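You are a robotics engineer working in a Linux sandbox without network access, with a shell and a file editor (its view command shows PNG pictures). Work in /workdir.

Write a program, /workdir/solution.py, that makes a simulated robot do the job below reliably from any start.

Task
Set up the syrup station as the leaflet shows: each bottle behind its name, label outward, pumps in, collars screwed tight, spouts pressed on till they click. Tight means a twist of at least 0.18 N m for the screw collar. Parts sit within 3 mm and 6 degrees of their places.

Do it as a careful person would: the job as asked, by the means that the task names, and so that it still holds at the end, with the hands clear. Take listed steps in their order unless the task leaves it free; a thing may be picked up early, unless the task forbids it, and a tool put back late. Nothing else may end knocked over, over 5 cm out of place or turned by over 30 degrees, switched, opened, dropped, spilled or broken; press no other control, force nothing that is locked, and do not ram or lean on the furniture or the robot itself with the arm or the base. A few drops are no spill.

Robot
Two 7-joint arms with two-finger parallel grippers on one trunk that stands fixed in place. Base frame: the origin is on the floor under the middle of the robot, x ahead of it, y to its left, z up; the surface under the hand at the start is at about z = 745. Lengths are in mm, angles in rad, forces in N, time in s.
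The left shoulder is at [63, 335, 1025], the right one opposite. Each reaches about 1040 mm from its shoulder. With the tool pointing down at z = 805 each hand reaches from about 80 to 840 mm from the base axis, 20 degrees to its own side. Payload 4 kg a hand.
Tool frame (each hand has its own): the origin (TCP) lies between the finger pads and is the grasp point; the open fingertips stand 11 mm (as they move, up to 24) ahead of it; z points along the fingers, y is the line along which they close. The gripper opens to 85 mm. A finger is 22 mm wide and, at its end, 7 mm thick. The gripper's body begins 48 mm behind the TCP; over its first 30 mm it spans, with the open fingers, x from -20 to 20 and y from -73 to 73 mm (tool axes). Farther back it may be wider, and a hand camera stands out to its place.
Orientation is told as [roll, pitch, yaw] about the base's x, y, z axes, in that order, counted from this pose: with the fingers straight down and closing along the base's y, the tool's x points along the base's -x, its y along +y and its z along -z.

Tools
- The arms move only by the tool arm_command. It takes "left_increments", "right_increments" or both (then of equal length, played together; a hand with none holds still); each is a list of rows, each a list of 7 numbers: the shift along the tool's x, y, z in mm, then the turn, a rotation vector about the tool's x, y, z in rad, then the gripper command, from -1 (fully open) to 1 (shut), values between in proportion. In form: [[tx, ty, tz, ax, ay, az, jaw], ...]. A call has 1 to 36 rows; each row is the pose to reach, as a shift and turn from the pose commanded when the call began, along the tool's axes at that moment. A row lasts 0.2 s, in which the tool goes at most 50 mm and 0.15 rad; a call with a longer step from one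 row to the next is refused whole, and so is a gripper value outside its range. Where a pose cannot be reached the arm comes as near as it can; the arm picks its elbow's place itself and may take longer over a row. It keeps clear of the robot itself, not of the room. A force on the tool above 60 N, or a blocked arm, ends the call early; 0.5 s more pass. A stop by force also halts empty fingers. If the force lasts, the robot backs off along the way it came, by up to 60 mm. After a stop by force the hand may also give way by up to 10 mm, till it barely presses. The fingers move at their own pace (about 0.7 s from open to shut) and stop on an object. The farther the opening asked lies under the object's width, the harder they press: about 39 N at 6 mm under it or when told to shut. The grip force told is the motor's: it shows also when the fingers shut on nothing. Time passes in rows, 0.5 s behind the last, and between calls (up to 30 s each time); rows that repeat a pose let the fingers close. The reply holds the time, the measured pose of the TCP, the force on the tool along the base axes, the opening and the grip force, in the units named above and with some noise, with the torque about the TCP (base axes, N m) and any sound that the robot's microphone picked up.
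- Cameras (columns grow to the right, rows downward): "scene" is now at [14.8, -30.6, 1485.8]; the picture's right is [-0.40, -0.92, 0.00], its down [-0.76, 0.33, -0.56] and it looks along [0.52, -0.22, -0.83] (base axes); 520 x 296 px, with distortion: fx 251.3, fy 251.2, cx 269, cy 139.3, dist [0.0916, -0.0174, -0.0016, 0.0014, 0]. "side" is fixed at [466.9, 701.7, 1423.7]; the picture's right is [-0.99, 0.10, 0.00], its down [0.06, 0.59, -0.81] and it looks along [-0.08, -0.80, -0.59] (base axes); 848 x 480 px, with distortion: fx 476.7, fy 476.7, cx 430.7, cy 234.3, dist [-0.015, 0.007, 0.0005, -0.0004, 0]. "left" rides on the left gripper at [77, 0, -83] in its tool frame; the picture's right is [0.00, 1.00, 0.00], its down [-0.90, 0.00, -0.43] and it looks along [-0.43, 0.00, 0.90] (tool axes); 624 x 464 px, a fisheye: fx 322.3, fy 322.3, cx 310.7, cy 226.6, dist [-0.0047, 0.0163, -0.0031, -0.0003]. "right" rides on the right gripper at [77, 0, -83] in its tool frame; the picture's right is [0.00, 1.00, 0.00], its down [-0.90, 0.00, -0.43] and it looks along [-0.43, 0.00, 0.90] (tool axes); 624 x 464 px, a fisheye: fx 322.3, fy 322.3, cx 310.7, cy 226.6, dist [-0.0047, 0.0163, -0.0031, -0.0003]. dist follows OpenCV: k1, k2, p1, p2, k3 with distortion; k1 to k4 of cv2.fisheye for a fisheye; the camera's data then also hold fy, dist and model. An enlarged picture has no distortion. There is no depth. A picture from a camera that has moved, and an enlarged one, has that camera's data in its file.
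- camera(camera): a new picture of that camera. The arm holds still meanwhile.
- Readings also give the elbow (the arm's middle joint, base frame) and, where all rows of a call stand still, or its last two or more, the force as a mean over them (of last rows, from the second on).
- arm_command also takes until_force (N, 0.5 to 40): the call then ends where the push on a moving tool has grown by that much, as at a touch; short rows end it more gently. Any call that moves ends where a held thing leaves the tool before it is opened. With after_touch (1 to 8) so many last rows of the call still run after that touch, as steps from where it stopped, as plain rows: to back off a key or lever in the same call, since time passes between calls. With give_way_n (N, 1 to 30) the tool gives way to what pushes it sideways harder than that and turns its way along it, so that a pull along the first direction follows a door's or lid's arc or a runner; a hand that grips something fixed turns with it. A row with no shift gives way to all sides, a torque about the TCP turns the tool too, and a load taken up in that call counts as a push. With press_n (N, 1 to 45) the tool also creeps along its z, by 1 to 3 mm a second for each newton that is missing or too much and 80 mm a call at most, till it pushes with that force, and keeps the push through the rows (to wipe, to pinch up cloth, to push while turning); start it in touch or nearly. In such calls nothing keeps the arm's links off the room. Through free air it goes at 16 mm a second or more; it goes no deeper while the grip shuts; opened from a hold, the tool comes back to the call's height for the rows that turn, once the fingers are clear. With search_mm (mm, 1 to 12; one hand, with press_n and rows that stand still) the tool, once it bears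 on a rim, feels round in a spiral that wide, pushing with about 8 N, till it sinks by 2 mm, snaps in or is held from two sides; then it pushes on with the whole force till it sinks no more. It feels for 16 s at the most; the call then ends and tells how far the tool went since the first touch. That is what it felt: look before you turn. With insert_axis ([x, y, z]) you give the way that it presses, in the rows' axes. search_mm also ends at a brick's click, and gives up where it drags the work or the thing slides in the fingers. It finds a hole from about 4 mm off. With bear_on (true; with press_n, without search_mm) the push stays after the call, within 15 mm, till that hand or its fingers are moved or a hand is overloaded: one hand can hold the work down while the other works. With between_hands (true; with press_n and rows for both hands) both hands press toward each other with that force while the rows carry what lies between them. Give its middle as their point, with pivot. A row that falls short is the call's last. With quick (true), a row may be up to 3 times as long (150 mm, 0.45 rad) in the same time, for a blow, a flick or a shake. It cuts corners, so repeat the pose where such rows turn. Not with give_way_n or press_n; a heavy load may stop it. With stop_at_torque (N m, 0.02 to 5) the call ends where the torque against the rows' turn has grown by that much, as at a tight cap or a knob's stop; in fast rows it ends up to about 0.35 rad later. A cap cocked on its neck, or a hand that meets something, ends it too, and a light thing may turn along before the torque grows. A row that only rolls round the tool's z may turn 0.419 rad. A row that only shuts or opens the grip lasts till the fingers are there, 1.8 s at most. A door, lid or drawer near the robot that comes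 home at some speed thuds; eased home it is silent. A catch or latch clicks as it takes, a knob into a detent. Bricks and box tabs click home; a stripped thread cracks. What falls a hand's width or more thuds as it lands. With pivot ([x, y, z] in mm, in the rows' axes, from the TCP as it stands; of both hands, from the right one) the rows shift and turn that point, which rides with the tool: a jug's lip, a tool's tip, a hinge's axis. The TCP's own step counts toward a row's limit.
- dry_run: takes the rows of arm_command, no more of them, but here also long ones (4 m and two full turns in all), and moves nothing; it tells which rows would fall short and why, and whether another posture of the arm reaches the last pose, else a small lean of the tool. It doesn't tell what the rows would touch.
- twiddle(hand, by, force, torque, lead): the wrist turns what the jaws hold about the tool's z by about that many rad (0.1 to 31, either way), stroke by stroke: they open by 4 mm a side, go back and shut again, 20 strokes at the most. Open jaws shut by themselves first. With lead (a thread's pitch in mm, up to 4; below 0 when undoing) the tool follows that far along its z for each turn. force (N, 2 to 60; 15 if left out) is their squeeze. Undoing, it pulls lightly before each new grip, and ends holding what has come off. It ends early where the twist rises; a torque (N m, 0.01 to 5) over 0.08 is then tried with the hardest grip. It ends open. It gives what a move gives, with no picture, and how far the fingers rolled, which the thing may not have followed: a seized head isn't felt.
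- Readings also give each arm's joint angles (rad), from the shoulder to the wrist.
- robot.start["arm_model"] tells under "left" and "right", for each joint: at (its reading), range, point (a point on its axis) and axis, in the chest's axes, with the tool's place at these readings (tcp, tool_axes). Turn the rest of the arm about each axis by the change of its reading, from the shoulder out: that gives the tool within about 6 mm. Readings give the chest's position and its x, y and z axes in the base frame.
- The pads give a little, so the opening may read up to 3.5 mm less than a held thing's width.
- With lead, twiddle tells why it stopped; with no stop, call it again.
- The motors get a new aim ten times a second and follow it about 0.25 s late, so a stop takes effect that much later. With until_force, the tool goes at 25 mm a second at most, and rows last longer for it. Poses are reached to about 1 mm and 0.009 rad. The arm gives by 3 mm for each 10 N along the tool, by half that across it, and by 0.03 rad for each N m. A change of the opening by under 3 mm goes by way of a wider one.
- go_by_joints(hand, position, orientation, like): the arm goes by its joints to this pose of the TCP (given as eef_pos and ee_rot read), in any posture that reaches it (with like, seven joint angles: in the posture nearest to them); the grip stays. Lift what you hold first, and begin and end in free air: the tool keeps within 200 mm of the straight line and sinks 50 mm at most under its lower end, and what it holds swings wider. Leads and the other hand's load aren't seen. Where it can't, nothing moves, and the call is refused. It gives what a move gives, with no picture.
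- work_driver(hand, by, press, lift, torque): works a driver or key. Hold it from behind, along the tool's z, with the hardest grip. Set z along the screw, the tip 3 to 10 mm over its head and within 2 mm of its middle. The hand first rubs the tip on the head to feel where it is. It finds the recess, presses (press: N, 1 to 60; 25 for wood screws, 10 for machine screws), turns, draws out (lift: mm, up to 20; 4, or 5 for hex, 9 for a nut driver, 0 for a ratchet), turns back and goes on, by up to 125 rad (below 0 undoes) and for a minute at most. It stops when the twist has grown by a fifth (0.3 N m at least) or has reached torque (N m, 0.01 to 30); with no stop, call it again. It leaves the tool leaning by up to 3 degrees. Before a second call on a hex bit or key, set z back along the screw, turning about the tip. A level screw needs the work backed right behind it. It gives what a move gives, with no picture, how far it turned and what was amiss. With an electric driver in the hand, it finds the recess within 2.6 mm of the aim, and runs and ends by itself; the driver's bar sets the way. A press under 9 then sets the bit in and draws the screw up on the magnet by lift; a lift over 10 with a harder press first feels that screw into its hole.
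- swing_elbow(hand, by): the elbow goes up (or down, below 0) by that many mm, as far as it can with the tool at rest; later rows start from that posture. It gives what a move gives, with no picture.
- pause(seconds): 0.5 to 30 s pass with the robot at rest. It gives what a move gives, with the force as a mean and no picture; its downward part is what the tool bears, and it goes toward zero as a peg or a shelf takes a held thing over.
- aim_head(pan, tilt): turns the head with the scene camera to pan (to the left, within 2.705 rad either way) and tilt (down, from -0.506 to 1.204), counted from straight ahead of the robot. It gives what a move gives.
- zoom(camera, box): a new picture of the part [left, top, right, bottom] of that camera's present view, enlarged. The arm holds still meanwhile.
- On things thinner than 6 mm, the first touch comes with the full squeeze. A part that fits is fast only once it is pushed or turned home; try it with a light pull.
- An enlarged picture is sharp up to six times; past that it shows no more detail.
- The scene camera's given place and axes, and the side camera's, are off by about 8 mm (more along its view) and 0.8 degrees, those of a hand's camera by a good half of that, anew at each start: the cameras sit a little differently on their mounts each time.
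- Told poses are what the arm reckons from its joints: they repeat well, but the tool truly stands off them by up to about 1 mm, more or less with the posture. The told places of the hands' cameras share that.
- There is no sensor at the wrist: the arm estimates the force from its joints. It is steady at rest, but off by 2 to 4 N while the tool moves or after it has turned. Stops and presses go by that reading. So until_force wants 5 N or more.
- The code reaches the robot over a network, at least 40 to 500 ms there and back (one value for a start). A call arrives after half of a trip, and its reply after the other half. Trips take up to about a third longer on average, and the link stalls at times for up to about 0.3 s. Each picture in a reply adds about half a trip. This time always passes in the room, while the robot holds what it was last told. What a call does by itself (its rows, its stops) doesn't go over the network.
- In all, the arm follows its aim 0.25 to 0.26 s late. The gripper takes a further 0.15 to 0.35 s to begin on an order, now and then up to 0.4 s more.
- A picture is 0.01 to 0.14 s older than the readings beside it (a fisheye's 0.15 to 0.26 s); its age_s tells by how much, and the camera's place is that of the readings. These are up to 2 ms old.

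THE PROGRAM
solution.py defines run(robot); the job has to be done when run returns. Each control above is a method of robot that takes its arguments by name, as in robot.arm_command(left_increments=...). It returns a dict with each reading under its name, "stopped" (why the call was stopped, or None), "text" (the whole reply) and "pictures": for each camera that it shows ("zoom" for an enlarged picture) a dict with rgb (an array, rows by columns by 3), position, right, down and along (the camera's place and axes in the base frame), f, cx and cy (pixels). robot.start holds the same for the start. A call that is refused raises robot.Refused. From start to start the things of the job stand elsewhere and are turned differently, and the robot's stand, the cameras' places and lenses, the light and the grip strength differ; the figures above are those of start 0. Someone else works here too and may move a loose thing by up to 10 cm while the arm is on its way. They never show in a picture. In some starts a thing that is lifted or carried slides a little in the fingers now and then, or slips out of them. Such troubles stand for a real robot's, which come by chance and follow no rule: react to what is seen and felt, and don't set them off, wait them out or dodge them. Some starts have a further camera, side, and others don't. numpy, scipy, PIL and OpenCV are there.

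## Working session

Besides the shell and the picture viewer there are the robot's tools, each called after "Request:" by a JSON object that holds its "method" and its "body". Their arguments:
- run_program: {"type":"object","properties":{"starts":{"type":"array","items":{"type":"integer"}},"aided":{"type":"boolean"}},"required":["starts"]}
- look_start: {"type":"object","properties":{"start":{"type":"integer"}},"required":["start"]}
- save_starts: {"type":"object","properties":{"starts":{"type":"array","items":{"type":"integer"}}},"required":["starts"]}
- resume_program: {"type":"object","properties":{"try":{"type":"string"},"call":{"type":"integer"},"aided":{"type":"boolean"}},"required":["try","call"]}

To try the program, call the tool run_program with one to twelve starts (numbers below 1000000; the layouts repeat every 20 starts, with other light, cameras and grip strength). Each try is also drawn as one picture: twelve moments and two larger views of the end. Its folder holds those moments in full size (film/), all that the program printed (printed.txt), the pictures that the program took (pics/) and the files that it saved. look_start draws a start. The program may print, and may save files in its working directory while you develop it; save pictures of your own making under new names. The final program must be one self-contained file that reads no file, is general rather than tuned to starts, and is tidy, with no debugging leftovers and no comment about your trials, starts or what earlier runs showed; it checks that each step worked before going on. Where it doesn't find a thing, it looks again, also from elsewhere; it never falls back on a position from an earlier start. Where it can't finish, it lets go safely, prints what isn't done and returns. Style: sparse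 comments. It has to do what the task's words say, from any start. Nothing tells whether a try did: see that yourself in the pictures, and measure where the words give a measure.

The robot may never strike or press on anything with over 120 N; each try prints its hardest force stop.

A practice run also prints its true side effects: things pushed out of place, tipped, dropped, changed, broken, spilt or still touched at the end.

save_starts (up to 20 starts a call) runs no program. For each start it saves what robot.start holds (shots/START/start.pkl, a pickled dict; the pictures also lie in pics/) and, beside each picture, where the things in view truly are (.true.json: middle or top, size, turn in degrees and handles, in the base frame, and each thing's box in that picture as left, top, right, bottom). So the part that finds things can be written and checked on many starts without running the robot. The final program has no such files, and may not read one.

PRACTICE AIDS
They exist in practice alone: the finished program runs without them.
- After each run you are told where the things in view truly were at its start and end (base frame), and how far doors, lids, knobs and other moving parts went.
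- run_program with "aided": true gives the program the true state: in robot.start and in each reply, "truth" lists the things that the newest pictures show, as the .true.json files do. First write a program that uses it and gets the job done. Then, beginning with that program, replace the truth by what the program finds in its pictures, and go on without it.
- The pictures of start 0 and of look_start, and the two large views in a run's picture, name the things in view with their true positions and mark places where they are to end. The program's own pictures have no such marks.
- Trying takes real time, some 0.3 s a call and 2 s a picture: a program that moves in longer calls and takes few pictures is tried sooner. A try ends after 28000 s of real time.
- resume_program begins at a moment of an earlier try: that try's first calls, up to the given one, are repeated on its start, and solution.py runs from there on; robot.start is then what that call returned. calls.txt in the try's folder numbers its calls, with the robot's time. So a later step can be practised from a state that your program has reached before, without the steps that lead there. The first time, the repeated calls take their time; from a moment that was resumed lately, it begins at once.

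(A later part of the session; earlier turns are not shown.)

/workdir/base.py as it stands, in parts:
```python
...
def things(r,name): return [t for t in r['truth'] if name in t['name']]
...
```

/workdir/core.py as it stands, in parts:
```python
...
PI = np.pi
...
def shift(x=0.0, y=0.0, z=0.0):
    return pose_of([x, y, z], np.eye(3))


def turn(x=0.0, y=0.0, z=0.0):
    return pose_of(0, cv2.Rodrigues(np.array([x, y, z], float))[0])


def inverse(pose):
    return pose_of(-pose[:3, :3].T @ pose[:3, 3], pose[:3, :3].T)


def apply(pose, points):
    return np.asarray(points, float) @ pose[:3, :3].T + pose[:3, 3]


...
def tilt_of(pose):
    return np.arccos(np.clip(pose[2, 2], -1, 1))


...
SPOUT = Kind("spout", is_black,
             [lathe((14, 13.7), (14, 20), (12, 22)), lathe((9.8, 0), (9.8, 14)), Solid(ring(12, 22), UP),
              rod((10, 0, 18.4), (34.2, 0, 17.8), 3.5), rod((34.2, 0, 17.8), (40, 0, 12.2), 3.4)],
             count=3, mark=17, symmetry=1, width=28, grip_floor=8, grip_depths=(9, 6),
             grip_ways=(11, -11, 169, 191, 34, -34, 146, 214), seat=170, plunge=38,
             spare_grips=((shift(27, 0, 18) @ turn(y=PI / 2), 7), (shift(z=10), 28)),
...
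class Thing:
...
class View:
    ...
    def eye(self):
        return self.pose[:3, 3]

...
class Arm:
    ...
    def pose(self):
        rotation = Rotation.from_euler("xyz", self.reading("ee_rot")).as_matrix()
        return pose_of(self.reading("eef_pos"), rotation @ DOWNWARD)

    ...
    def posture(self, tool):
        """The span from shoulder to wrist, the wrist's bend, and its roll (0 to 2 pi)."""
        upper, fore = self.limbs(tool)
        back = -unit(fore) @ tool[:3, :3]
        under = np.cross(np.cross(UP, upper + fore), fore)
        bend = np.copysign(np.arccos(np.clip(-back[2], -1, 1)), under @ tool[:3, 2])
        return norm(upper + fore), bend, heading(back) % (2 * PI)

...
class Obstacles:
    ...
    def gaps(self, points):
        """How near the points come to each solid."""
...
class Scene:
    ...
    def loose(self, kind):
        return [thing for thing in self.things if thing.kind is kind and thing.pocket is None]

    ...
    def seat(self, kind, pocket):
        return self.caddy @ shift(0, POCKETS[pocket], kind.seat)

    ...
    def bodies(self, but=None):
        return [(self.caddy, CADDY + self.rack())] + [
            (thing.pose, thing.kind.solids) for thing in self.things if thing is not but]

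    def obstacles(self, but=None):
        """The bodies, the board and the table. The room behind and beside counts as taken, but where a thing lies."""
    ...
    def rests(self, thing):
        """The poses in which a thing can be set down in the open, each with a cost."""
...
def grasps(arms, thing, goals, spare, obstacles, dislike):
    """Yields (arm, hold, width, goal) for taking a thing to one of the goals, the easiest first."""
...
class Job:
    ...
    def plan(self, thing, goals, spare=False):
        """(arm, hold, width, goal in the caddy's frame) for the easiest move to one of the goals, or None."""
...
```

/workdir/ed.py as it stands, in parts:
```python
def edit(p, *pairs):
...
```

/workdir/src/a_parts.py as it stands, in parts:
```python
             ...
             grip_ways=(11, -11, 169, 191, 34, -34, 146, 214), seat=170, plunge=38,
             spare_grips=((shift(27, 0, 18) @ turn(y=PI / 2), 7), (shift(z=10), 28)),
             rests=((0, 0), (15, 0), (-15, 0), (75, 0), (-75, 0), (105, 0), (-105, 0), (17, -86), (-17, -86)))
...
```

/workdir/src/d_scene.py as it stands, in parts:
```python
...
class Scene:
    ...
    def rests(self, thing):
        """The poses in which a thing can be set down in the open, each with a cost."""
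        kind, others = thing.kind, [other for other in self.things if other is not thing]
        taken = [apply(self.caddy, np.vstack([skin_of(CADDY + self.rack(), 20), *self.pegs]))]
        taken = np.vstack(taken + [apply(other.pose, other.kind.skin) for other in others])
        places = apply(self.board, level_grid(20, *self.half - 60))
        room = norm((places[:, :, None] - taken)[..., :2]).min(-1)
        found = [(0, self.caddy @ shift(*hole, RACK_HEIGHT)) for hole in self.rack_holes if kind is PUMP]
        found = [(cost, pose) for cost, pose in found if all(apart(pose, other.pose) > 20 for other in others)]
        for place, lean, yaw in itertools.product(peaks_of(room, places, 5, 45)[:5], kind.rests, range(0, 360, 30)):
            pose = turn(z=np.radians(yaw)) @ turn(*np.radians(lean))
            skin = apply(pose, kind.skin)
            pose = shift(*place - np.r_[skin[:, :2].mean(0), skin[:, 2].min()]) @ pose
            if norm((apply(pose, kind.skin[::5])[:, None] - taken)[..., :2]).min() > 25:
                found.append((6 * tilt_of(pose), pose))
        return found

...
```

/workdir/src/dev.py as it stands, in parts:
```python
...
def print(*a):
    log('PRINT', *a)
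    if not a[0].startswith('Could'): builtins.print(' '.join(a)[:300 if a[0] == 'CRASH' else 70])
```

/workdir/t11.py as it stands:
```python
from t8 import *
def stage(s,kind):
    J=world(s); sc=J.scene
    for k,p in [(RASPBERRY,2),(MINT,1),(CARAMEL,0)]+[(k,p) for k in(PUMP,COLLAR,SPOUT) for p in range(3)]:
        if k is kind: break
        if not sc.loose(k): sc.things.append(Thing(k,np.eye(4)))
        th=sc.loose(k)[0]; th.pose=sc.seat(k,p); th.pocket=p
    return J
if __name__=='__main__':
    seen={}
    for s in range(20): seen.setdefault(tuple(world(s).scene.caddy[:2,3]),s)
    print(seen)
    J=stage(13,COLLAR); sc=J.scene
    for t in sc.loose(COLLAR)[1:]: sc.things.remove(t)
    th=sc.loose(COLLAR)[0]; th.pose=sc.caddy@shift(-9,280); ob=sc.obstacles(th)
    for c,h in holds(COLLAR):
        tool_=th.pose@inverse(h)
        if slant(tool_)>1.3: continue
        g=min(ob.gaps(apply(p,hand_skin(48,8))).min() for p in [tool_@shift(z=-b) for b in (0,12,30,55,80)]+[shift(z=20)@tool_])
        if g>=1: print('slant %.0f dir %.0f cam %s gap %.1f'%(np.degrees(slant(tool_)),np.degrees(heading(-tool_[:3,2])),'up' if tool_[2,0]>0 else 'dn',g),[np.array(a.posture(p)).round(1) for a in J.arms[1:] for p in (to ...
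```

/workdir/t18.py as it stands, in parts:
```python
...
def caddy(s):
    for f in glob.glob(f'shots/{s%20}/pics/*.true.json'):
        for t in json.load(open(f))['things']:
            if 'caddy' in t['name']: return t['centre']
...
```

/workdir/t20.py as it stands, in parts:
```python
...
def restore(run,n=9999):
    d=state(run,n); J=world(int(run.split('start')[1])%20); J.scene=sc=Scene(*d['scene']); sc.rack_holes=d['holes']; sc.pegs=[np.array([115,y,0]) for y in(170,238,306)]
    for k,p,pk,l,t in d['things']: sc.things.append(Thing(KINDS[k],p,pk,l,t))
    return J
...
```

View /workdir/runs/022_start101/film.png

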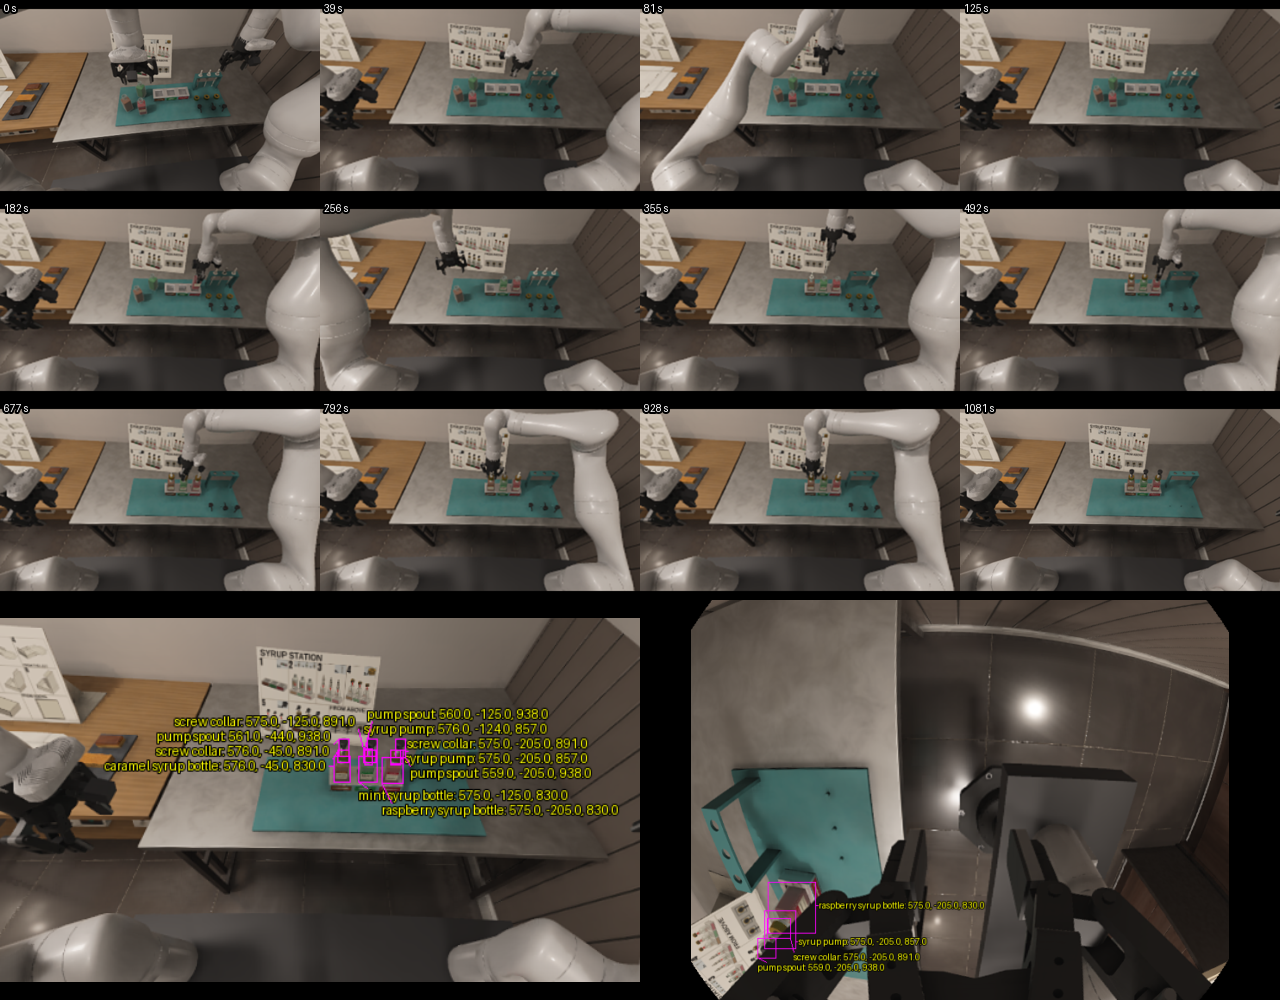

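```bash
cd /workdir && head -c 1500 runs/022_start101/calls.txt; echo; sed -n 300,312p runs/022_start101/calls.txt | cut -c1-400; ls runs/022_start101/pics | wc -l; cat src/dev.py
```

```text
1 0.2 s camera
2 0.5 s camera
3 4.3 s go_by_joints
4 9.5 s go_by_joints
5 10.8 s aim_head
6 11.0 s camera
7 12.1 s zoom
8 16.2 s arm_command
9 18.2 s go_by_joints
10 19.3 s arm_command
11 19.5 s zoom
12 19.9 s camera
13 24.1 s arm_command
14 25.3 s arm_command
15 25.5 s zoom
16 25.8 s camera
17 30.0 s arm_command
18 32.9 s go_by_joints
19 34.0 s arm_command
20 34.2 s zoom
21 34.5 s camera
22 39.3 s arm_command
23 41.4 s arm_command
24 43.3 s arm_command
25 46.7 s arm_command
26 47.8 s arm_command
27 53.5 s arm_command
28 55.7 s go_by_joints
29 57.6 s arm_command
30 57.8 s zoom
31 63.1 s arm_command
32 63.4 s zoom
33 69.7 s go_by_joints
34 73.5 s arm_command
35 75.4 s go_by_joints
36 76.5 s arm_command
37 76.8 s zoom
38 77.1 s camera
39 81.3 s arm_command
40 82.4 s arm_command
41 82.6 s zoom
42 83.0 s camera
43 87.1 s arm_command
44 89.7 s go_by_joints
45 90.8 s arm_command
46 91.0 s zoom
47 91.4 s camera
48 95.5 s arm_command
49 97.5 s arm_command
50 99.4 s arm_command
51 103.2 s arm_command
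52 104.3 s arm_command
53 108.4 s arm_command
54 110.1 s arm_command
55 110.3 s zoom
56 113.9 s arm_command
57 116.4 s go_by_joints
58 116.6 s zoom
59 119.0 s arm_command
60 120.1 s arm_command
61 120.3 s zoom
62 121.9 s arm_command
63 125.3 s go_by_joints
64 126.8 s arm_command
65 131.0 s arm_command
66 133.8 s go_by_joints
67 135.4 s arm_command
68 135.6 s camera
69 136.3 s zoom
70 138.1 s arm_command
71 143.2 s go_by_joints
72 146.3 s arm_command
73 146.6 s zoom
74 150.2 s arm_command

300 554.2 s arm_command
301 555.7 s arm_command
302 560.1 s arm_command
303 561.9 s arm_command
304 563.3 s arm_command
305 566.2 s arm_command
306 567.5 s arm_command
307 570.4 s arm_command
308 572.2 s arm_command
309 573.6 s arm_command
310 576.3 s arm_command
311 577.6 s arm_command
312 580.4 s arm_command
266


import os, pickle, time, builtins, traceback
np.set_printoptions(suppress=True, precision=2, linewidth=200)
def log(*a):
    builtins.print(*a, file=open('log.txt', 'a'))
class Tap:
    def __init__(s, robot):
        s._r = robot; s.start = dict(robot.start); s.Refused = robot.Refused; s.n = 0; s.last = robot.start; s.truth = None
        if 'arm_model' not in s.start: s.start['arm_model'] = pickle.load(open('/workdir/shots/0/start.pkl', 'rb'))['arm_model']
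        os.makedirs('rec', exist_ok=True); s.tag = ''
    def __getattr__(s, name):
        def f(**k):
            r = getattr(s._r, name)(**k); s.n += 1
            if 'left_eef_pos' in r: s.last = r
            if r.get('pictures'):
                (c, p), = r['pictures'].items()
                s.truth = r.get('truth')
                q = dict(p); q['rgb'] = cv2.imencode('.png', np.asarray(p['rgb'])[:, :, ::-1])[1]
                pickle.dump(dict(pic=q, cam=k['camera'], truth=r.get('truth'), tag=s.tag, state={a: b for a, b in s.last.items() if a.startswith(('left_', 'right_'))}), open('rec/%03d.pkl' % s.n, 'wb'))
            side = 'left' if 'left_increments' in k or k.get('hand') == 'left' or k.get('camera') == 'left' else 'right'
            extra = [l[:160] for l in r['text'].split('\n') if not l.startswith(('time', 'left_', 'right_', 'chest', 'head', 'pictures', 'left joints', 'right joints', 'taken')) and 'cy of its own' not in l]
            opts = {a: b for a, b in k.items() if not a.endswith('increments')}
            g = lambda n: s.last[side + '_' + n]
            builtins.print(s.n, name, side[0], 't', s.last['time'], opts or '', *(() if name in ('camera', 'zoom', 'dry_run') else ('p', g('eef_pos'), 'r', g('ee_rot'), 'F', g('ft_force'), 'Tz', g('ft_torque')[2], 'gap', g('finger_gap'), g('grip_force'), 'el', g('elbow'), 'q7', g('joint angles')[6])), extra or '', file=open('calls.log', 'a'))
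            return r
        return f
TAP = None
def _true(kind, pose):
    if not TAP.truth: return ''
    mid = {'pump': [0, 0, -38], 'collar': [0, 0, 9], 'spout': [14.7, 0, 11]}.get(kind.name, [0, 0, 65])
    T = [t for t in TAP.truth if (t['name'] == 'syrup pump' if kind is PUMP else kind.name[:4] in t['name'])]
    if not T: return ''
    c = apply(pose, mid); t = min(T, key=lambda t: norm(c - t['centre']))
    return 'err %s yaw %.1f tilt %s' % (np.round(c - t['centre'], 1), np.degrees(wrap(heading(pose[:3, 0]) - np.radians(t['yaw'] - 90))) * bool(kind.symmetry), t['tilt'])
def _short(a):
    if isinstance(a, Thing): return a.kind.name[:4] + str(a.pose[:3, 3].round())
    if isinstance(a, Kind): return a.name[:4]
    if isinstance(a, Arm): return a.side[0]
    if isinstance(a, np.ndarray) and a.shape == (4, 4): return str(a[:3, 3].round(1)) + '/%.0f' % np.degrees(tilt_of(a))
    if isinstance(a, (list, tuple)): return '(' + ' '.join(map(_short, a)) + ')'
    if isinstance(a, (float, np.floating)): return '%.2f' % a
    return str(a)
def _wrap(name):
    f = getattr(Job, name)
    def g(self, *a, **k):
        old, TAP.tag = TAP.tag, name; t = time.process_time(); n = TAP.n
        try: r = f(self, *a, **k)
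        except Setback as e: log('#%d-%d t%.0f' % (n, TAP.n, TAP.last['time']), name, _short(a), 'SETBACK', e); raise
        finally: TAP.tag = old
        log('#%d-%d t%.0f' % (n, TAP.n, TAP.last['time']), name, _short(a), '' if r is None else '-> ' + _short(r), 'cpu %.1f' % (time.process_time() - t))
        if name in ('install', 'screw', 'calibrate'): _save(self)
        return r
    setattr(Job, name, g)
def _save(job):
    sc = job.scene
    pickle.dump(dict(arms=[(a.fix, a.caddy, a.lens.white, a.opening, a.aim) for a in job.arms], arm=job.arms.index(job.arm), names=[KINDS.index(k) for k in job.names],
                     scene=(sc.board, sc.half * 2, sc.caddy), holes=sc.rack_holes, pegs=sc.pegs, head=job.head_caddy, clicks=job.link.clicks, things=[(KINDS.index(t.kind), t.pose, t.pocket, t.label_known, t.proven) for t in sc.things], time=TAP.last['time']), open('rec/state_%03d.st' % TAP.n, 'wb'))
def _restore(job, path):
    d = pickle.load(open(path, 'rb'))
    for a, s in zip(job.arms, d['arms']): a.fix, a.caddy, a.lens.white, a.opening, a.aim = s
    job.arm = job.arms[d['arm']]; job.names = [KINDS[k] for k in d['names']]; job.scene = Scene(*d['scene']); job.scene.rack_holes = d['holes']
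    job.scene.pegs = d.get('pegs', [np.array([115, y, 0]) for y in (170, 238, 306)]); job.head_caddy = d.get('head', job.scene.caddy); job.head_view = View(job.link.call('camera', camera='scene')['pictures']['scene'])
    job.link.clicks = sum(KINDS[t[0]] is SPOUT and t[2] is not None for t in d['things'])
    for k, p, pk, l, ti in d['things']:
        job.scene.things.append(Thing(KINDS[k], p, pk, l, ti))
for _n in 'find_station calibrate touch_caddy hunt read_label plan take carry insert put_down install collar_depth stroke screw inspect relay survey'.split():
    if hasattr(Job, _n): _wrap(_n)
_fit_near, _fit_held, _run, _add = fit_near, fit_held, run, Scene.add
def fit_near(kind, pose, views, *a):
    s, p = _fit_near(kind, pose, views, *a); log('     near#%d' % TAP.n, kind.name[:4], '%.2f' % s, 'moved', (p - pose)[:3, 3].round(1), _true(kind, p)); return s, p
def fit_held(kind, tool, gap, hold, view):
    s, h = _fit_held(kind, tool, gap, hold, view)
    log('     held#%d' % TAP.n, kind.name[:4], '%.2f' % s, h[:3, 3].round(1), 'd', (h - hold)[:3, 3].round(1), np.degrees(step_of(h @ inverse(hold))[3:]).round(1), _true(kind, tool @ h)); return s, h
def _add2(self, kind, pose):
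    r = _add(self, kind, pose)
    if r: log('     found#%d' % TAP.n, kind.name[:4], _short(pose), _true(kind, pose))
    return r
Scene.add = _add2
_fit_fallen, _pof = fit_fallen, print_on_faces
def fit_fallen(kind, place, views):
    s, p = _fit_fallen(kind, place, views); log('     fallen#%d' % TAP.n, kind.name[:4], '%.2f' % s, _short(p), _true(kind, p)); return s, p
def print_on_faces(pose, view):
    a = _pof(pose, view); log('     print#%d' % TAP.n, TAP.tag, a.round(3).tolist()); return a
def run(robot):
    global TAP
    TAP = Tap(robot); log(os.getcwd())
    try: globals().get('dev_run', _run)(TAP)
    except Exception: log(traceback.format_exc()); print('CRASH', traceback.format_exc()[-300:])
    import resource
    log('END t', TAP.last['time'], 'calls', TAP.n, 'cpu', time.process_time(), 'MB', resource.getrusage(0).ru_maxrss // 1024)
def print(*a):
    log('PRINT', *a)
    if not a[0].startswith('Could'): builtins.print(' '.join(a)[:300 if a[0] == 'CRASH' else 70])
```

```bash
cd /workdir && cat t20.py; echo ------; cat t19.py; echo -----; cat t17.py; echo ----; cat src/x_res.py; cat res.txt stop.txt; cat src/x_inj.py; cat lg; tail -40 runs/021_start55/log.txt | cut -c1-200
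```

```text
from t8 import *
import core
def restore(run,n=9999):
    d=state(run,n); J=world(int(run.split('start')[1])%20); J.scene=sc=Scene(*d['scene']); sc.rack_holes=d['holes']; sc.pegs=[np.array([115,y,0]) for y in(170,238,306)]
    for k,p,pk,l,t in d['things']: sc.things.append(Thing(KINDS[k],p,pk,l,t))
    return J
if __name__=='__main__':
  J=restore('020_start55'); sc=J.scene
  for th in sc.loose(SPOUT):
    ob=sc.obstacles(th); print(th.pose[:3,3], np.degrees(heading(th.pose[:3,0])), {tuple(p[:2,3].round(-2)) for c,p in sc.rests(th)})
    ok=Counter()
    for (c,h,w),a in itertools.product(holds(SPOUT,True),J.arms):
        t=th.pose@inverse(h); s=180-np.degrees(tilt_of(t))
        if s<75 and effort(a,t,w,20,ob)<9: ok[a.side[0],w,int(round(s,-1))]+=1
    print(sorted(ok.items()))
    for a,h,w,g in itertools.islice(grasps(J.arms,th,sc.rests(th),True,ob,J.dislike),8):
        print(a.side,w,180-np.degrees(tilt_of(th.pose@inverse(h))),180-np.degrees(tilt_of(g@inverse(h))),np.degrees(tilt_of(g)),g[:3,3],a.posture(th.pose@inverse(h)),a.posture(g@inverse(h)))
------
from t20 import *
J=restore('020_start55'); sc=J.scene; th=sc.loose(SPOUT)[0]; ob=sc.obstacles(th); R=sc.rests(th); why=Counter()
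for (c,h,w),a in itertools.product(holds(SPOUT,True),J.arms):
    t=th.pose@inverse(h); s=180-np.degrees(tilt_of(t))
    if s<75 and effort(a,t,w,20,ob)<9:
        for _,g in R:
            p=g@inverse(h); s2=180-np.degrees(tilt_of(p))
            if s2<60: why[a.side[0],int(np.degrees(tilt_of(g))+.5),'strain' if max(a.strain(p),a.strain(p@shift(z=-80)))>2 else 'hit %d'%(3*(ob.gaps(apply(p,hand_skin(w+12,8))).min()//3))]+=1
print(sorted(why.items()))
-----
from t11 import *
kind={'c':COLLAR,'s':SPOUT,'p':PUMP}[sys.argv[1]]
rng=np.random.default_rng(1)
def settle(pose):
    return shift(z=757-apply(pose,kind.skin)[:,2].min())@pose
def sl(p): return 180-np.degrees(tilt_of(p))
for s in map(int,sys.argv[2:]):
  for lean in {PUMP:[(0,85)]*3,COLLAR:[(180,0),(0,90)],SPOUT:[(180,0),(72,0)]}[kind]:
    J=stage(s,kind); sc=J.scene; sc.pegs=[np.array([115,y,0]) for y in(170,238,306)]
    if not sc.loose(kind): sc.things.append(Thing(kind,np.eye(4)))
    for p,t in enumerate(sc.loose(kind)[1:]): t.pose=sc.seat(kind,p); t.pocket=p
    th=sc.loose(kind)[0]
    while True:
        x,y,yaw=rng.uniform(-120 if kind is PUMP else 50,150),rng.uniform(-100,250),rng.uniform(-3,3)
        th.pose=settle(sc.caddy@shift(x,y)@turn(z=yaw)@turn(*np.radians(lean)))
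        if Obstacles(sc.bodies(th)).gaps(apply(th.pose,kind.skin)).min()>2: break
    out=[]
    def take(t,a,h,w): J.h=h; out.append('relay %s w%.0f %.0f'%(a.side[0],w,sl(t.pose@inverse(h))))
    def put(rest):
        out.append('>%.0f tilt%.0f'%(sl(rest@inverse(J.h)),np.degrees(tilt_of(rest)))); th.pose=rest
        if kind is SPOUT:
            t=tilt_of(rest); z=heading(rest[:3,2])
            th.pose=settle(shift(*rest[:3,3])@(turn(z=heading(rest[:3,0])) if t<.5 else pose_of(0,rest[:3,:3]) if rest[2,0]>.9 else turn(z=z+PI/2)@turn(x=1.26) if rest[2,1]>0 else turn(z=z-PI/2)@turn(x=-1.26)))
    J.take=take; J.put_down=put; t0=time.time()
    for i in range(4):
        pl=J.plan(th,[(0,sc.seat(kind,2))])
        if pl: out.append('OK %s %.0f>%.0f'%(pl[0].side[0],sl(th.pose@inverse(pl[1])),sl(pl[3]@inverse(pl[1])))); break
        if not J.relay(th,sc.seat(kind,2)): out.append('STUCK'); break
    print(s,lean,round(x),round(y),round(np.degrees(yaw)),' '.join(out),'%.0fs'%(time.time()-t0),flush=True)
----
def dev_run(tap):
    job = Job(tap); path, lost = eval(open('/workdir/res.txt').read()); _restore(job, '/workdir/runs/' + path)
    for a in job.arms: a.aim = a.pose; a.opening = a.gap
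    for t in list(job.scene.things):
        if tilt_of(t.pose) > 0.5: job.lose(t)
    for name, near, seen in lost:
        kind, = [k for k in KINDS if k.name == name]
        if near: job.scene.things.remove(min(job.scene.loose(kind), key=lambda t: norm(t.pose[:2, 3] - near)))
        job.last_seen[kind] = np.array([*seen, 777.])
    if STOP := os.path.exists('/workdir/stop.txt') and open('/workdir/stop.txt').read().strip():
        sl = job.steps_left; job.steps_left = lambda: [s for s in sl() if STOP in s[0]]
    print('LEFT ' + str(job.work()))
('020_start55/rec/state_453.st',[])
fit the spout
START = int(os.getcwd().split('start')[-1].split('_')[0]) if 'start' in os.getcwd() else 0
PLAN = {}
PLAN.update(eval(open('/workdir/inj.txt').read()) if os.path.exists('/workdir/inj.txt') else {})
TODO = list(PLAN.get(START, []))
RNG = np.random.default_rng(START)
_rl, _ins, _carry = Job.read_label, Job.insert, Job.carry
def _rl2(self, b):
    _rl(self, b)
    for name, a in (('label90', PI / 2), ('label180', PI)):
        if name in TODO and b.pocket is None:
            TODO.remove(name); b.pose = b.pose @ turn(z=a); log('INJECT', name); break
Job.read_label = _rl2
def _ins2(self, seat, pocket):
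    if 'yaw' in TODO and self.load.kind is SPOUT:
        TODO.remove('yaw'); seat = seat @ turn(z=0.21); log('INJECT yaw')
    return _ins(self, seat, pocket)
Job.insert = _ins2
def _carry2(self, goal):
    name, arm = self.load.kind.name, self.arm
    if name in TODO and TAP.tag == 'install' and tilt_of(self.load.pose) < 0.2:
        TODO.remove(name)
        legs = self.way(arm, arm.aim, goal, self.load, self.hold, self.held_gap)
        poses = [p for leg in legs for p in leg]; k = max(2, int(RNG.uniform(0.3, 0.9) * len(poses)))
        arm.move(poses[:k], stride=24); log('INJECT drop', name, apply(inverse(self.scene.caddy), (arm.pose @ self.hold)[:3, 3]))
        arm.grip(self.held_gap + 6); arm.grip(0)
        raise Setback('injected slip')
    return _carry(self, goal)
Job.carry = _carry2
#!/bin/bash
grep -v -E "near#.* 0\.[0-4]. moved|fallen#[0-9]+ \w+ 0\.[0-4]|install| hunt |plan .*\)  cpu|plan .*\(\(0 \[" /workdir/runs/$1*/log.txt | sed -E 's/ \(\(.{60,}\)\)\)? ->/ ->/; s/ cpu .*//; s/ +/ /g' | cut -c1-${3:-140} | head -${2:-60}
#24-24 t1321 plan (spou[313. -20. 776.] ((0 [424.5  -4.3 927. ]/0)))  cpu 0.1
#24-24 t1321 plan (spou[318. -14. 776.] ((0 [424.5  -4.3 927. ]/0)))  cpu 0.1
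#24-24 t1321 plan (spou[320.  -7. 776.] ((0 [424.5  -4.3 927. ]/0)))  cpu 0.1
#24-24 t1321 plan (spou[317.  -0. 776.] ((0 [424.5  -4.3 927. ]/0)))  cpu 0.1
#24-24 t1321 plan (spou[312.   5. 776.] ((0 [424.5  -4.3 927. ]/0)))  cpu 0.1
#24-24 t1321 plan (spou[305.   7. 776.] ((0 [424.5  -4.3 927. ]/0)))  cpu 0.1
#24-24 t1321 plan (spou[298.   4. 776.] ((0 [424.5  -4.3 927. ]/0)))  cpu 0.1
#24-24 t1321 plan (spou[293.  -1. 776.] ((0 [424.5  -4.3 927. ]/0)))  cpu 0.1
#24-24 t1321 plan (spou[291.  -8. 776.] ((0 [424.5  -4.3 927. ]/0)))  cpu 0.1
#24-24 t1321 plan (spou[293. -15. 776.] ((0 [424.5  -4.3 927. ]/0)))  cpu 0.1
#24-24 t1321 plan (spou[318.  -4. 770.] ((0 [424.5  -4.3 927. ]/0))) -> (l [-12.6  -0.   32.6]/140 28 [  0.  80. 170.]/0) cpu 0.2
#24-24 t1321 plan (spou[314.   2. 770.] ((0 [424.5  -4.3 927. ]/0))) -> (l [-12.6  -0.   32.6]/140 28 [  0.  80. 170.]/0) cpu 0.2
#24-24 t1321 plan (spou[308.   5. 770.] ((0 [424.5  -4.3 927. ]/0))) -> (l [20.1  0.  21.8]/110 28 [  0.  80. 170.]/0) cpu 0.5
#24-24 t1321 plan (spou[302.   5. 770.] ((0 [424.5  -4.3 927. ]/0))) -> (l [-20.1   0.   21.8]/110 28 [  0.  80. 170.]/0) cpu 0.2
#24-24 t1321 plan (spou[296.   1. 770.] ((0 [424.5  -4.3 927. ]/0))) -> (l [-20.1   0.   21.8]/110 28 [  0.  80. 170.]/0) cpu 0.2
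#24-24 t1321 plan (spou[293.  -5. 770.] ((0 [424.5  -4.3 927. ]/0))) -> (l [20.1 -0.  18.1]/100 28 [  0.  80. 170.]/0) cpu 0.2
#24-24 t1321 plan (spou[293. -11. 770.] ((0 [424.5  -4.3 927. ]/0))) -> (l [20.1 -0.  18.1]/100 28 [  0.  80. 170.]/0) cpu 0.2
#24-24 t1321 plan (spou[297. -17. 770.] ((0 [424.5  -4.3 927. ]/0))) -> (l [20.1  0.  21.8]/110 28 [  0.  80. 170.]/0) cpu 0.2
#24-24 t1321 plan (spou[302. -20. 770.] ((0 [424.5  -4.3 927. ]/0))) -> (l [19.1  0.  25.5]/120 28 [  0.  80. 170.]/0) cpu 0.1
#24-24 t1321 plan (spou[309. -20. 770.] ((0 [424.5  -4.3 927. ]/0))) -> (l [20.1  0.  21.8]/110 28 [  0.  80. 170.]/0) cpu 0.2
#24-24 t1321 plan (spou[315. -16. 770.] ((0 [424.5  -4.3 927. ]/0))) -> (r [-12.6  -0.   32.6]/140 28 [  0.  80. 170.]/0) cpu 0.1
#24-24 t1321 plan (spou[318. -11. 770.] ((0 [424.5  -4.3 927. ]/0))) -> (r [-12.6  -0.   32.6]/140 28 [  0.  80. 170.]/0) cpu 0.2
#24-24 t1321 plan (spou[318. -11. 770.] ((0 [424.5  -4.3 927. ]/0))) -> (r [-15.5  -0.   30.6]/130 28 [  0.  80. 170.]/0) cpu 0.1
#24-24 t1321 plan (spou[318.  -5. 770.] ((0 [424.5  -4.3 927. ]/0))) -> (l [-12.6   0.   32.6]/140 28 [  0.  80. 170.]/0) cpu 0.1
#24-24 t1321 plan (spou[315.   1. 770.] ((0 [424.5  -4.3 927. ]/0))) -> (r [20.1  0.  18.1]/100 28 [  0.  80. 170.]/0) cpu 0.2
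#24-24 t1321 plan (spou[309.   5. 770.] ((0 [424.5  -4.3 927. ]/0))) -> (r [20.1  0.  18.1]/100 28 [  0.  80. 170.]/0) cpu 0.2
#24-24 t1321 plan (spou[303.   5. 770.] ((0 [424.5  -4.3 927. ]/0))) -> (r [-15.5  -0.   30.6]/130 28 [  0.  80. 170.]/0) cpu 0.1
#24-24 t1321 plan (spou[297.   2. 770.] ((0 [424.5  -4.3 927. ]/0))) -> (r [20.1  0.  21.8]/110 28 [  0.  80. 170.]/0) cpu 0.2
#24-24 t1321 plan (spou[293.  -4. 770.] ((0 [424.5  -4.3 927. ]/0))) -> (r [20.1  0.  18.1]/100 28 [  0.  80. 170.]/0) cpu 0.3
#24-24 t1321 plan (spou[293. -10. 770.] ((0 [424.5  -4.3 927. ]/0))) -> (r [20.1  0.  18.1]/100 28 [  0.  80. 170.]/0) cpu 0.3
#24-24 t1321 plan (spou[296. -16. 770.] ((0 [424.5  -4.3 927. ]/0))) -> (r [-19.    0.   14.5]/90 28 [  0.  80. 170.]/0) cpu 0.3
#24-24 t1321 plan (spou[302. -20. 770.] ((0 [424.5  -4.3 927. ]/0))) -> (r [-20.1  -0.   21.8]/110 28 [  0.  80. 170.]/0) cpu 0.2
#24-24 t1321 plan (spou[308. -20. 770.] ((0 [424.5  -4.3 927. ]/0))) -> (r [-15.5  -0.   30.6]/130 28 [  0.  80. 170.]/0) cpu 0.1
#24-24 t1321 plan (spou[314. -17. 770.] ((0 [424.5  -4.3 927. ]/0))) -> (r [-15.5  -0.   30.6]/130 28 [  0.  80. 170.]/0) cpu 0.1
#24-24 t1321 plan (spou[ 380. -171.  781.] ((0.00 [299.7 352.3 757. ]/0) (0.00 [300.6 349.  757. ]/0) (0.00 [303.1 346.6 757. ]/0) (0.00 [306.4 345.8 757. ]/0) (0.00 [309.7 346.7 757. ]/0) (0.00 [312.
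#24-24 t1321 relay (spou[ 380. -171.  781.] [424.5  -4.3 927. ]/0) -> False cpu 70.9
#24-24 t1321 install (((spou 1) (spou 2))) SETBACK it cannot be reached
PRINT Could not fit the spout of the mint bottle: it cannot be reached.
PRINT LEFT ['fit the spout of the mint bottle', 'fit the spout of the raspberry bottle']
END t 1362.3 calls 25 cpu 508.388602435 MB 326
```

```bash
cd /workdir && grep -E "found#|fallen#" runs/021_start55/log.txt | cut -c1-150; ls runs/021_start55/rec; cat t8.py | head -40; cat t11.py | head -20; timeout 500 python t20.py 2>&1 | cut -c1-400
```

```text
     fallen#10 spou 0.74 [ 379.3 -171.6  776.6]/170 err [-0.6  0.4 -1.1] yaw 179.1 tilt 180
     found#10 spou [ 379.3 -171.6  780.5]/170 err [-0.6  0.4  2.8] yaw 179.1 tilt 180
     fallen#16 spou 0.59 [ 379.2 -171.9  772.7]/156 err [ 0.  -2.   0.2] yaw -179.6 tilt 180
     fallen#16 spou 0.67 [ 371.9 -176.1  753.2]/62 err [-1.  -2.5 -8.9] yaw 175.8 tilt 180
     fallen#16 spou 0.65 [336.3  87.4 775.4]/162 err [ 0.7  2.3 -4.2] yaw -178.2 tilt 180
     fallen#16 spou 0.65 [336.9  88.4 772.3]/155 err [-0.5  5.  -8.3] yaw -174.0 tilt 180
     fallen#16 spou 0.49 [438.6  -4.2 800.6]/77 err [  75.8 -105.9   29.4] yaw -0.9 tilt 180
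     fallen#24 spou 0.76 [333.6  90.  779. ]/177 err [-0.7  0.2 -0.1] yaw 178.2 tilt 180
     found#24 spou [333.6  90.  779.6]/177 err [-0.7  0.2  0.5] yaw 178.2 tilt 180
001.pkl
002.pkl
003.pkl
006.pkl
008.pkl
010.pkl
012.pkl
014.pkl
016.pkl
020.pkl
022.pkl
024.pkl
from t2 import *
import json
class FakeArm(Arm):
    def __init__(s,side):
        s.side=side; s.outward=1 if side=='left' else -1; s.shoulder=np.array([63,335.*s.outward,1025]); s.aim=tool_pose([300,390*s.outward,1065],1.6); s.opening=85; s.caddy=None
def world(s):
    T={}
    for f in glob.glob(f'shots/{s}/pics/*.true.json'):
        for t in json.load(open(f))['things']: T[t['name'],tuple(t['centre'])]=t
    T=list(T.values()); c=[t for t in T if 'caddy' in t['name']][0]['centre']
    cad=shift(c[0],c[1],757)@turn(z=PI); J=Job.__new__(Job); J.arms=[FakeArm('left'),FakeArm('right')]; J.arm=J.arms[0]; J.arms[1].other,J.arms[0].other=J.arms; J.arms[0].caddy=J.arms[1].caddy=cad; J.tried_grips=[]
    J.scene=sc=Scene(cad@shift(40),np.array([300.,700]),cad); sc.rack_holes=[(-50,y) for y in(195,250,305)]
    for k in KINDS:
        for t in T:
            if (k.name[:4] in t['name'] if k is not PUMP else t['name']=='syrup pump'): sc.things.append(Thing(k,truepose(t)))
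    return J
if __name__=='__main__':
  for s in map(int,sys.argv[1:]):
    J=world(s); sc=J.scene; out=[]
    for k,p in [(RASPBERRY,2),(MINT,1),(CARAMEL,0)]+[(k,p) for k in(PUMP,COLLAR,SPOUT) for p in range(3)]:
        if not sc.loose(k): continue
        th=min(sc.loose(k),key=lambda t:apart(t.pose,sc.caddy)); t=time.time(); pl=J.plan(th,[(0,sc.seat(k,p))])
        if pl is None: out.append(k.name[:4]+' NONE %.0fs'%(time.time()-t))
        else:
            a,h,w,g=pl; J.arm=a; legs=J.way(a,th.pose@inverse(h),shift(z=k.plunge)@sc.caddy@g,th,h,w)
            out.append('%s %s %.0f° L%d %.0fs'%(k.name[0],a.side[0],180-np.degrees(tilt_of(th.pose@inverse(h))),len(legs),time.time()-t))
        th.pose=sc.seat(k,p); th.pocket=p
    print(s,' | '.join(out))
from t8 import *
def stage(s,kind):
    J=world(s); sc=J.scene
    for k,p in [(RASPBERRY,2),(MINT,1),(CARAMEL,0)]+[(k,p) for k in(PUMP,COLLAR,SPOUT) for p in range(3)]:
        if k is kind: break
        if not sc.loose(k): sc.things.append(Thing(k,np.eye(4)))
        th=sc.loose(k)[0]; th.pose=sc.seat(k,p); th.pocket=p
    return J
if __name__=='__main__':
    seen={}
    for s in range(20): seen.setdefault(tuple(world(s).scene.caddy[:2,3]),s)
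    print(seen)
    J=stage(13,COLLAR); sc=J.scene
    for t in sc.loose(COLLAR)[1:]: sc.things.remove(t)
    th=sc.loose(COLLAR)[0]; th.pose=sc.caddy@shift(-9,280); ob=sc.obstacles(th)
    for c,h in holds(COLLAR):
        tool_=th.pose@inverse(h)
        if slant(tool_)>1.3: continue
        g=min(ob.gaps(apply(p,hand_skin(48,8))).min() for p in [tool_@shift(z=-b) for b in (0,12,30,55,80)]+[shift(z=20)@tool_])
        if g>=1: print('slant %.0f dir %.0f cam %s gap %.1f'%(np.degrees(slant(tool_)),np.degrees(heading(-tool_[:3,2])),'up' if tool_[2,0]>0 else 'dn',g),[np.array(a.posture(p)).round(1) for a in J.arms[1:] for p in (tool_,tool_@shift(z=-80))], [a.strain(tool_) for a in J.arms])
[333.95  89.64 780.19] 4.810184552430265 {(np.float64(500.0), np.float64(300.0)), (np.float64(300.0), np.float64(-0.0)), (np.float64(400.0), np.float64(-100.0)), (np.float64(300.0), np.float64(400.0)), (np.float64(500.0), np.float64(400.0)), (np.float64(400.0), np.float64(400.0)), (np.float64(400.0), np.float64(300.0)), (np.float64(300.0), np.float64(300.0))}
[(('l', 28, 0), 14), (('l', 28, 10), 14), (('l', 28, 20), 12), (('l', 28, 30), 10), (('l', 28, 40), 9), (('l', 28, 50), 4), (('r', 28, 0), 15), (('r', 28, 10), 19), (('r', 28, 20), 20), (('r', 28, 30), 10), (('r', 28, 40), 8), (('r', 28, 50), 7)]
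[ 380.86 -171.3   780.02] -80.29429218651624 {(np.float64(500.0), np.float64(300.0)), (np.float64(300.0), np.float64(-0.0)), (np.float64(400.0), np.float64(-200.0)), (np.float64(300.0), np.float64(400.0)), (np.float64(500.0), np.float64(400.0)), (np.float64(400.0), np.float64(400.0)), (np.float64(400.0), np.float64(300.0)), (np.float64(300.0), np.float64(300.0))}
[(('l', 7, 0), 2), (('l', 28, 0), 22), (('l', 28, 10), 15), (('l', 28, 20), 11), (('l', 28, 30), 4), (('l', 28, 40), 2), (('r', 7, 0), 2), (('r', 28, 0), 22), (('r', 28, 10), 21), (('r', 28, 20), 13), (('r', 28, 30), 11), (('r', 28, 40), 9), (('r', 28, 50), 3)]
right 28 46.7697307463452 42.48020801001596 87.66413177577247 [451.66 339.07 770.24] (np.float64(303.96804815514554), np.float64(0.8130695026002249), np.float64(3.1914898075314393)) (np.float64(647.9756734699298), np.float64(0.7943453587067539), np.float64(4.7029880496028325))
right 28 46.7697307463452 42.48020801001596 87.66413177577247 [296.36   1.04 770.24] (np.float64(303.96804815514554), np.float64(0.8130695026002249), np.float64(3.1914898075314393)) (np.float64(491.15403008917934), np.float64(1.1160076349805204), np.float64(0.3826828510024107))
right 28 46.7697307463452 42.48020801001596 87.66413177577247 [439.23 342.04 770.24] (np.float64(303.96804815514554), np.float64(0.8130695026002249), np.float64(3.1914898075314393)) (np.float64(572.5976366561881), np.float64(0.24752279534895352), np.float64(1.3537792442154055))
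right 28 36.77161878109516 52.43898050381094 87.66413177577247 [296.36   1.04 770.24] (np.float64(298.3638632459489), np.float64(0.6467512099413963), np.float64(3.02000703028937)) (np.float64(521.270088095963), np.float64(1.293800930536288), np.float64(0.33327635364078734))
right 28 46.7697307463452 42.48020801001596 87.66413177577247 [302.     4.5  770.24] (np.float64(303.96804815514554), np.float64(0.8130695026002249), np.float64(3.1914898075314393)) (np.float64(573.4089328256994), np.float64(1.4104361420405815), np.float64(0.2965405717579002))
right 28 46.7697307463452 42.48020801001596 87.66413177577247 [ 380.81 -176.02  770.24] (np.float64(303.96804815514554), np.float64(0.8130695026002249), np.float64(3.1914898075314393)) (np.float64(447.0696449408326), np.float64(1.047456225041656), np.float64(0.2777384394339836))
right 28 46.7697307463452 42.48020801001596 87.66413177577247 [293.21  -4.78 770.24] (np.float64(303.96804815514554), np.float64(0.8130695026002249), np.float64(3.1914898075314393)) (np.float64(383.54038523222573), np.float64(0.8223919758164794), np.float64(0.25167430015828957))
right 28 36.77161878109516 52.43898050381094 87.66413177577247 [293.21  -4.78 770.24] (np.float64(298.3638632459489), np.float64(0.6467512099413963), np.float64(3.02000703028937)) (np.float64(401.451921833209), np.float64(0.9879892430583977), np.float64(0.14535973847236233))
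```

```bash
cd /workdir && cat ed.py; cat > t21.py <<'EOF'
from t11 import *
import core
rng=np.random.default_rng(1)
mode=sys.argv[1]
if 'g' in mode: SPOUT.spare_grips+=((shift(z=2),19.6),)
if 'G' in mode: SPOUT.spare_grips=((shift(z=2),19.6),)+SPOUT.spare_grips[:1]
kind=SPOUT
def settle(pose):
    return shift(z=757-apply(pose,kind.skin)[:,2].min())@pose
def sl(p): return 180-np.degrees(tilt_of(p))
for s in map(int,sys.argv[2:]):
  for rep in range(3):
    J=stage(s,kind); sc=J.scene; sc.pegs=[np.array([115,y,0]) for y in(170,238,306)]
    if not sc.loose(kind): sc.things.append(Thing(kind,np.eye(4)))
    for p,t in enumerate(sc.loose(kind)[1:]): t.pose=sc.seat(kind,p); t.pocket=p
    th=sc.loose(kind)[0]
    while True:
        x,y,yaw=rng.uniform(50,150),rng.uniform(-100,250),rng.uniform(-3,3)
        th.pose=settle(sc.caddy@shift(x,y)@turn(z=yaw)@turn(PI)@turn(*rng.normal(0,.07,2)))
        if Obstacles(sc.bodies(th)).gaps(apply(th.pose,kind.skin)).min()>2: break
    t0=time.time()
    R=[(c,shift(z=3*('u' in mode))@p) for c,p in sc.rests(th)]
    pl=J.plan(th,R,True)
    print(s,sc.caddy[:2,3],round(x),round(y),round(np.degrees(yaw)),pl and ('%s w%.0f %.0f>%.0f tilt %.0f'%(pl[0].side[0],pl[2],sl(th.pose@inverse(pl[1])),sl(pl[3]@inverse(pl[1])),np.degrees(tilt_of(pl[3])))),'%.0fs'%(time.time()-t0),flush=True)
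EOF
(timeout 550 python t21.py n 0 1 2 3 15 > /tmp/n.txt &  timeout 550 python t21.py gu 0 1 2 3 15 > /tmp/gu.txt; wait); paste /tmp/n.txt /tmp/gu.txt
```

```text
def edit(p, *pairs):
    s=open(p).read()
    for pair in pairs:
        if len(pair)==3:
            a,b,new=pair; i=s.index(a); j=s.index(b,i) if b else len(s); s=s[:i]+new+s[j:]
        else:
            assert pair[0] in s, pair[0]; s=s.replace(*pair)
    open(p,'w').write(s)
0 [ 475. -125.] 101 233 -122 l w28 38>52 tilt 88 5s	0 [ 475. -125.] 101 233 -122 l w20 38>52 tilt 88 5s
0 [ 475. -125.] 92 190 -31 l w28 48>42 tilt 88 4s	0 [ 475. -125.] 92 190 -31 l w20 48>42 tilt 88 4s
0 [ 475. -125.] 125 88 -59 l w28 31>45 tilt 105 4s	0 [ 475. -125.] 125 88 -59 l w20 41>35 tilt 105 4s
1 [ 575. -125.] 95 -53 -33 l w28 33>45 tilt 105 4s	1 [ 575. -125.] 95 -53 -33 l w20 43>35 tilt 105 4s
1 [ 575. -125.] 125 -2 -5 l w28 50>52 tilt 88 5s	1 [ 575. -125.] 125 -2 -5 r w20 34>37 tilt 105 4s
1 [ 575. -125.] 122 89 -77 l w28 39>52 tilt 88 4s	1 [ 575. -125.] 122 89 -77 l w20 39>52 tilt 88 3s
2 [475.  75.] 62 118 95 l w28 48>35 tilt 105 4s	2 [475.  75.] 62 118 95 l w20 48>35 tilt 105 4s
2 [475.  75.] 135 108 -82 r w28 41>52 tilt 88 4s	2 [475.  75.] 135 108 -82 l w20 64>45 tilt 75 4s
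2 [475.  75.] 101 164 -121 r w28 28>45 tilt 105 5s	2 [475.  75.] 101 164 -121 r w20 48>55 tilt 75 4s
3 [525. -75.] 129 -33 104 l w28 38>35 tilt 105 4s	3 [525. -75.] 129 -33 104 l w20 58>45 tilt 75 3s
3 [525. -75.] 136 201 129 l w28 25>55 tilt 105 5s	3 [525. -75.] 136 201 129 r w20 50>42 tilt 88 4s
3 [525. -75.] 72 124 105 l w28 33>35 tilt 105 4s	3 [525. -75.] 72 124 105 l w20 53>45 tilt 75 4s
15 [425.  75.] 98 213 -27 r w28 40>52 tilt 88 4s	15 [425.  75.] 98 213 -27 r w20 49>44 tilt 88 4s
15 [425.  75.] 117 222 112 l w28 30>45 tilt 105 3s	15 [425.  75.] 117 222 112 l w20 30>45 tilt 105 4s
15 [425.  75.] 75 169 -99 l w28 35>45 tilt 105 5s	15 [425.  75.] 75 169 -99 l w20 16>55 tilt 105 4s
```

```bash
cd /workdir && cat > t19.py <<'EOF'
from t20 import *
mode=sys.argv[1]
if 'g' in mode: SPOUT.spare_grips+=((shift(z=2),19.6),)
J=restore('020_start55'); sc=J.scene
def sl(p): return 180-np.degrees(tilt_of(p))
for th in sc.loose(SPOUT):
    ob=sc.obstacles(th); R=[(c,shift(z=3*('u' in mode))@p) for c,p in sc.rests(th)]
    print(th.pose[:3,3],np.degrees(tilt_of(th.pose)))
    for a,h,w,g in itertools.islice(grasps(J.arms,th,R,True,ob,J.dislike),8):
        way=J.way(a,th.pose@inverse(h),shift(z=20)@g,th,h,w)
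        print('  ',a.side,w,'%.0f>%.0f tilt %.0f'%(sl(th.pose@inverse(h)),sl(g@inverse(h)),np.degrees(tilt_of(g))),g[:3,3],np.round(a.posture(th.pose@inverse(h)),2),np.round(a.posture(g@inverse(h)),2),bool(way))
EOF
(timeout 550 python t19.py n > /tmp/n.txt &  timeout 550 python t19.py gu > /tmp/gu.txt; wait); cat /tmp/n.txt /tmp/gu.txt
```

```text
[333.95  89.64 780.19] 177.72506794428995
[ 380.86 -171.3   780.02] 176.68242733654742
   right 28 47>42 tilt 88 [451.66 339.07 770.24] [303.97   0.81   3.19] [647.98   0.79   4.7 ] True
   right 28 47>42 tilt 88 [296.36   1.04 770.24] [303.97   0.81   3.19] [491.15   1.12   0.38] True
   right 28 47>42 tilt 88 [439.23 342.04 770.24] [303.97   0.81   3.19] [572.6    0.25   1.35] False
   right 28 37>52 tilt 88 [296.36   1.04 770.24] [298.36   0.65   3.02] [521.27   1.29   0.33] True
   right 28 47>42 tilt 88 [302.     4.5  770.24] [303.97   0.81   3.19] [573.41   1.41   0.3 ] True
   right 28 47>42 tilt 88 [ 380.81 -176.02  770.24] [303.97   0.81   3.19] [447.07   1.05   0.28] True
   right 28 47>42 tilt 88 [293.21  -4.78 770.24] [303.97   0.81   3.19] [383.54   0.82   0.25] False
   right 28 37>52 tilt 88 [293.21  -4.78 770.24] [298.36   0.65   3.02] [401.45   0.99   0.15] False
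[333.95  89.64 780.19] 177.72506794428995
   left 19.6 39>37 tilt 105 [ 352.4  -114.8   778.51] [500.58   1.19   2.79] [514.77   0.92   5.  ] True
   left 19.6 39>37 tilt 105 [ 350.76 -107.62  778.51] [500.58   1.19   2.79] [407.59   0.56   5.18] True
   left 19.6 39>37 tilt 105 [293.06 -14.41 778.51] [500.58   1.19   2.79] [406.62   0.8    5.31] True
   left 19.6 29>46 tilt 105 [ 352.4  -114.8   778.51] [464.55   1.     2.73] [496.1    0.96   5.27] True
   left 19.6 39>37 tilt 105 [454.67 338.73 778.51] [500.58   1.19   2.79] [483.63   1.08   5.36] True
   left 28 39>37 tilt 105 [ 352.4  -114.8   778.51] [500.55   1.17   2.8 ] [516.24   0.91   4.99] True
   left 19.6 39>43 tilt 105 [ 350.76 -107.62  778.51] [463.37   1.07   2.76] [442.17   0.77   4.86] True
   right 19.6 22>56 tilt 105 [293.11  -1.1  778.51] [588.1    1.21   0.6 ] [370.33   0.99   3.55] True
[ 380.86 -171.3   780.02] 176.68242733654742
   right 19.6 47>42 tilt 88 [451.66 339.07 773.24] [303.15   0.82   3.16] [643.18   0.79   4.72] True
   right 19.6 47>42 tilt 88 [296.36   1.04 773.24] [303.15   0.82   3.16] [496.38   1.14   0.39] True
   right 19.6 47>42 tilt 88 [439.23 342.04 773.24] [303.15   0.82   3.16] [565.03   0.25   1.29] False
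   right 28 47>42 tilt 88 [451.66 339.07 773.24] [303.97   0.81   3.19] [647.93   0.8    4.7 ] True
   right 19.6 37>52 tilt 88 [296.36   1.04 773.24] [298.61   0.65   2.97] [526.61   1.31   0.34] True
   right 19.6 47>42 tilt 88 [ 380.81 -176.02  773.24] [303.15   0.82   3.16] [452.71   1.07   0.29] True
   right 19.6 47>42 tilt 88 [293.21  -4.78 773.24] [303.15   0.82   3.16] [385.69   0.83   0.26] False
   right 28 47>42 tilt 88 [296.36   1.04 773.24] [303.97   0.81   3.19] [491.09   1.12   0.39] True
```

```bash
cd /workdir && python - <<'EOF'
from ed import edit
edit('src/a_parts.py',("spare_grips=((shift(27, 0, 18) @ turn(y=PI / 2), 7), (shift(z=10), 28)),","spare_grips=((shift(27, 0, 18) @ turn(y=PI / 2), 7), (shift(z=2), 19.6), (shift(z=10), 28)),"))
edit('src/d_scene.py',("skin[:, 2].min()]) @ pose","skin[:, 2].min() - 3]) @ pose"))
EOF
./mk dev src/x_res.py
```

```text
1642 core.py
```

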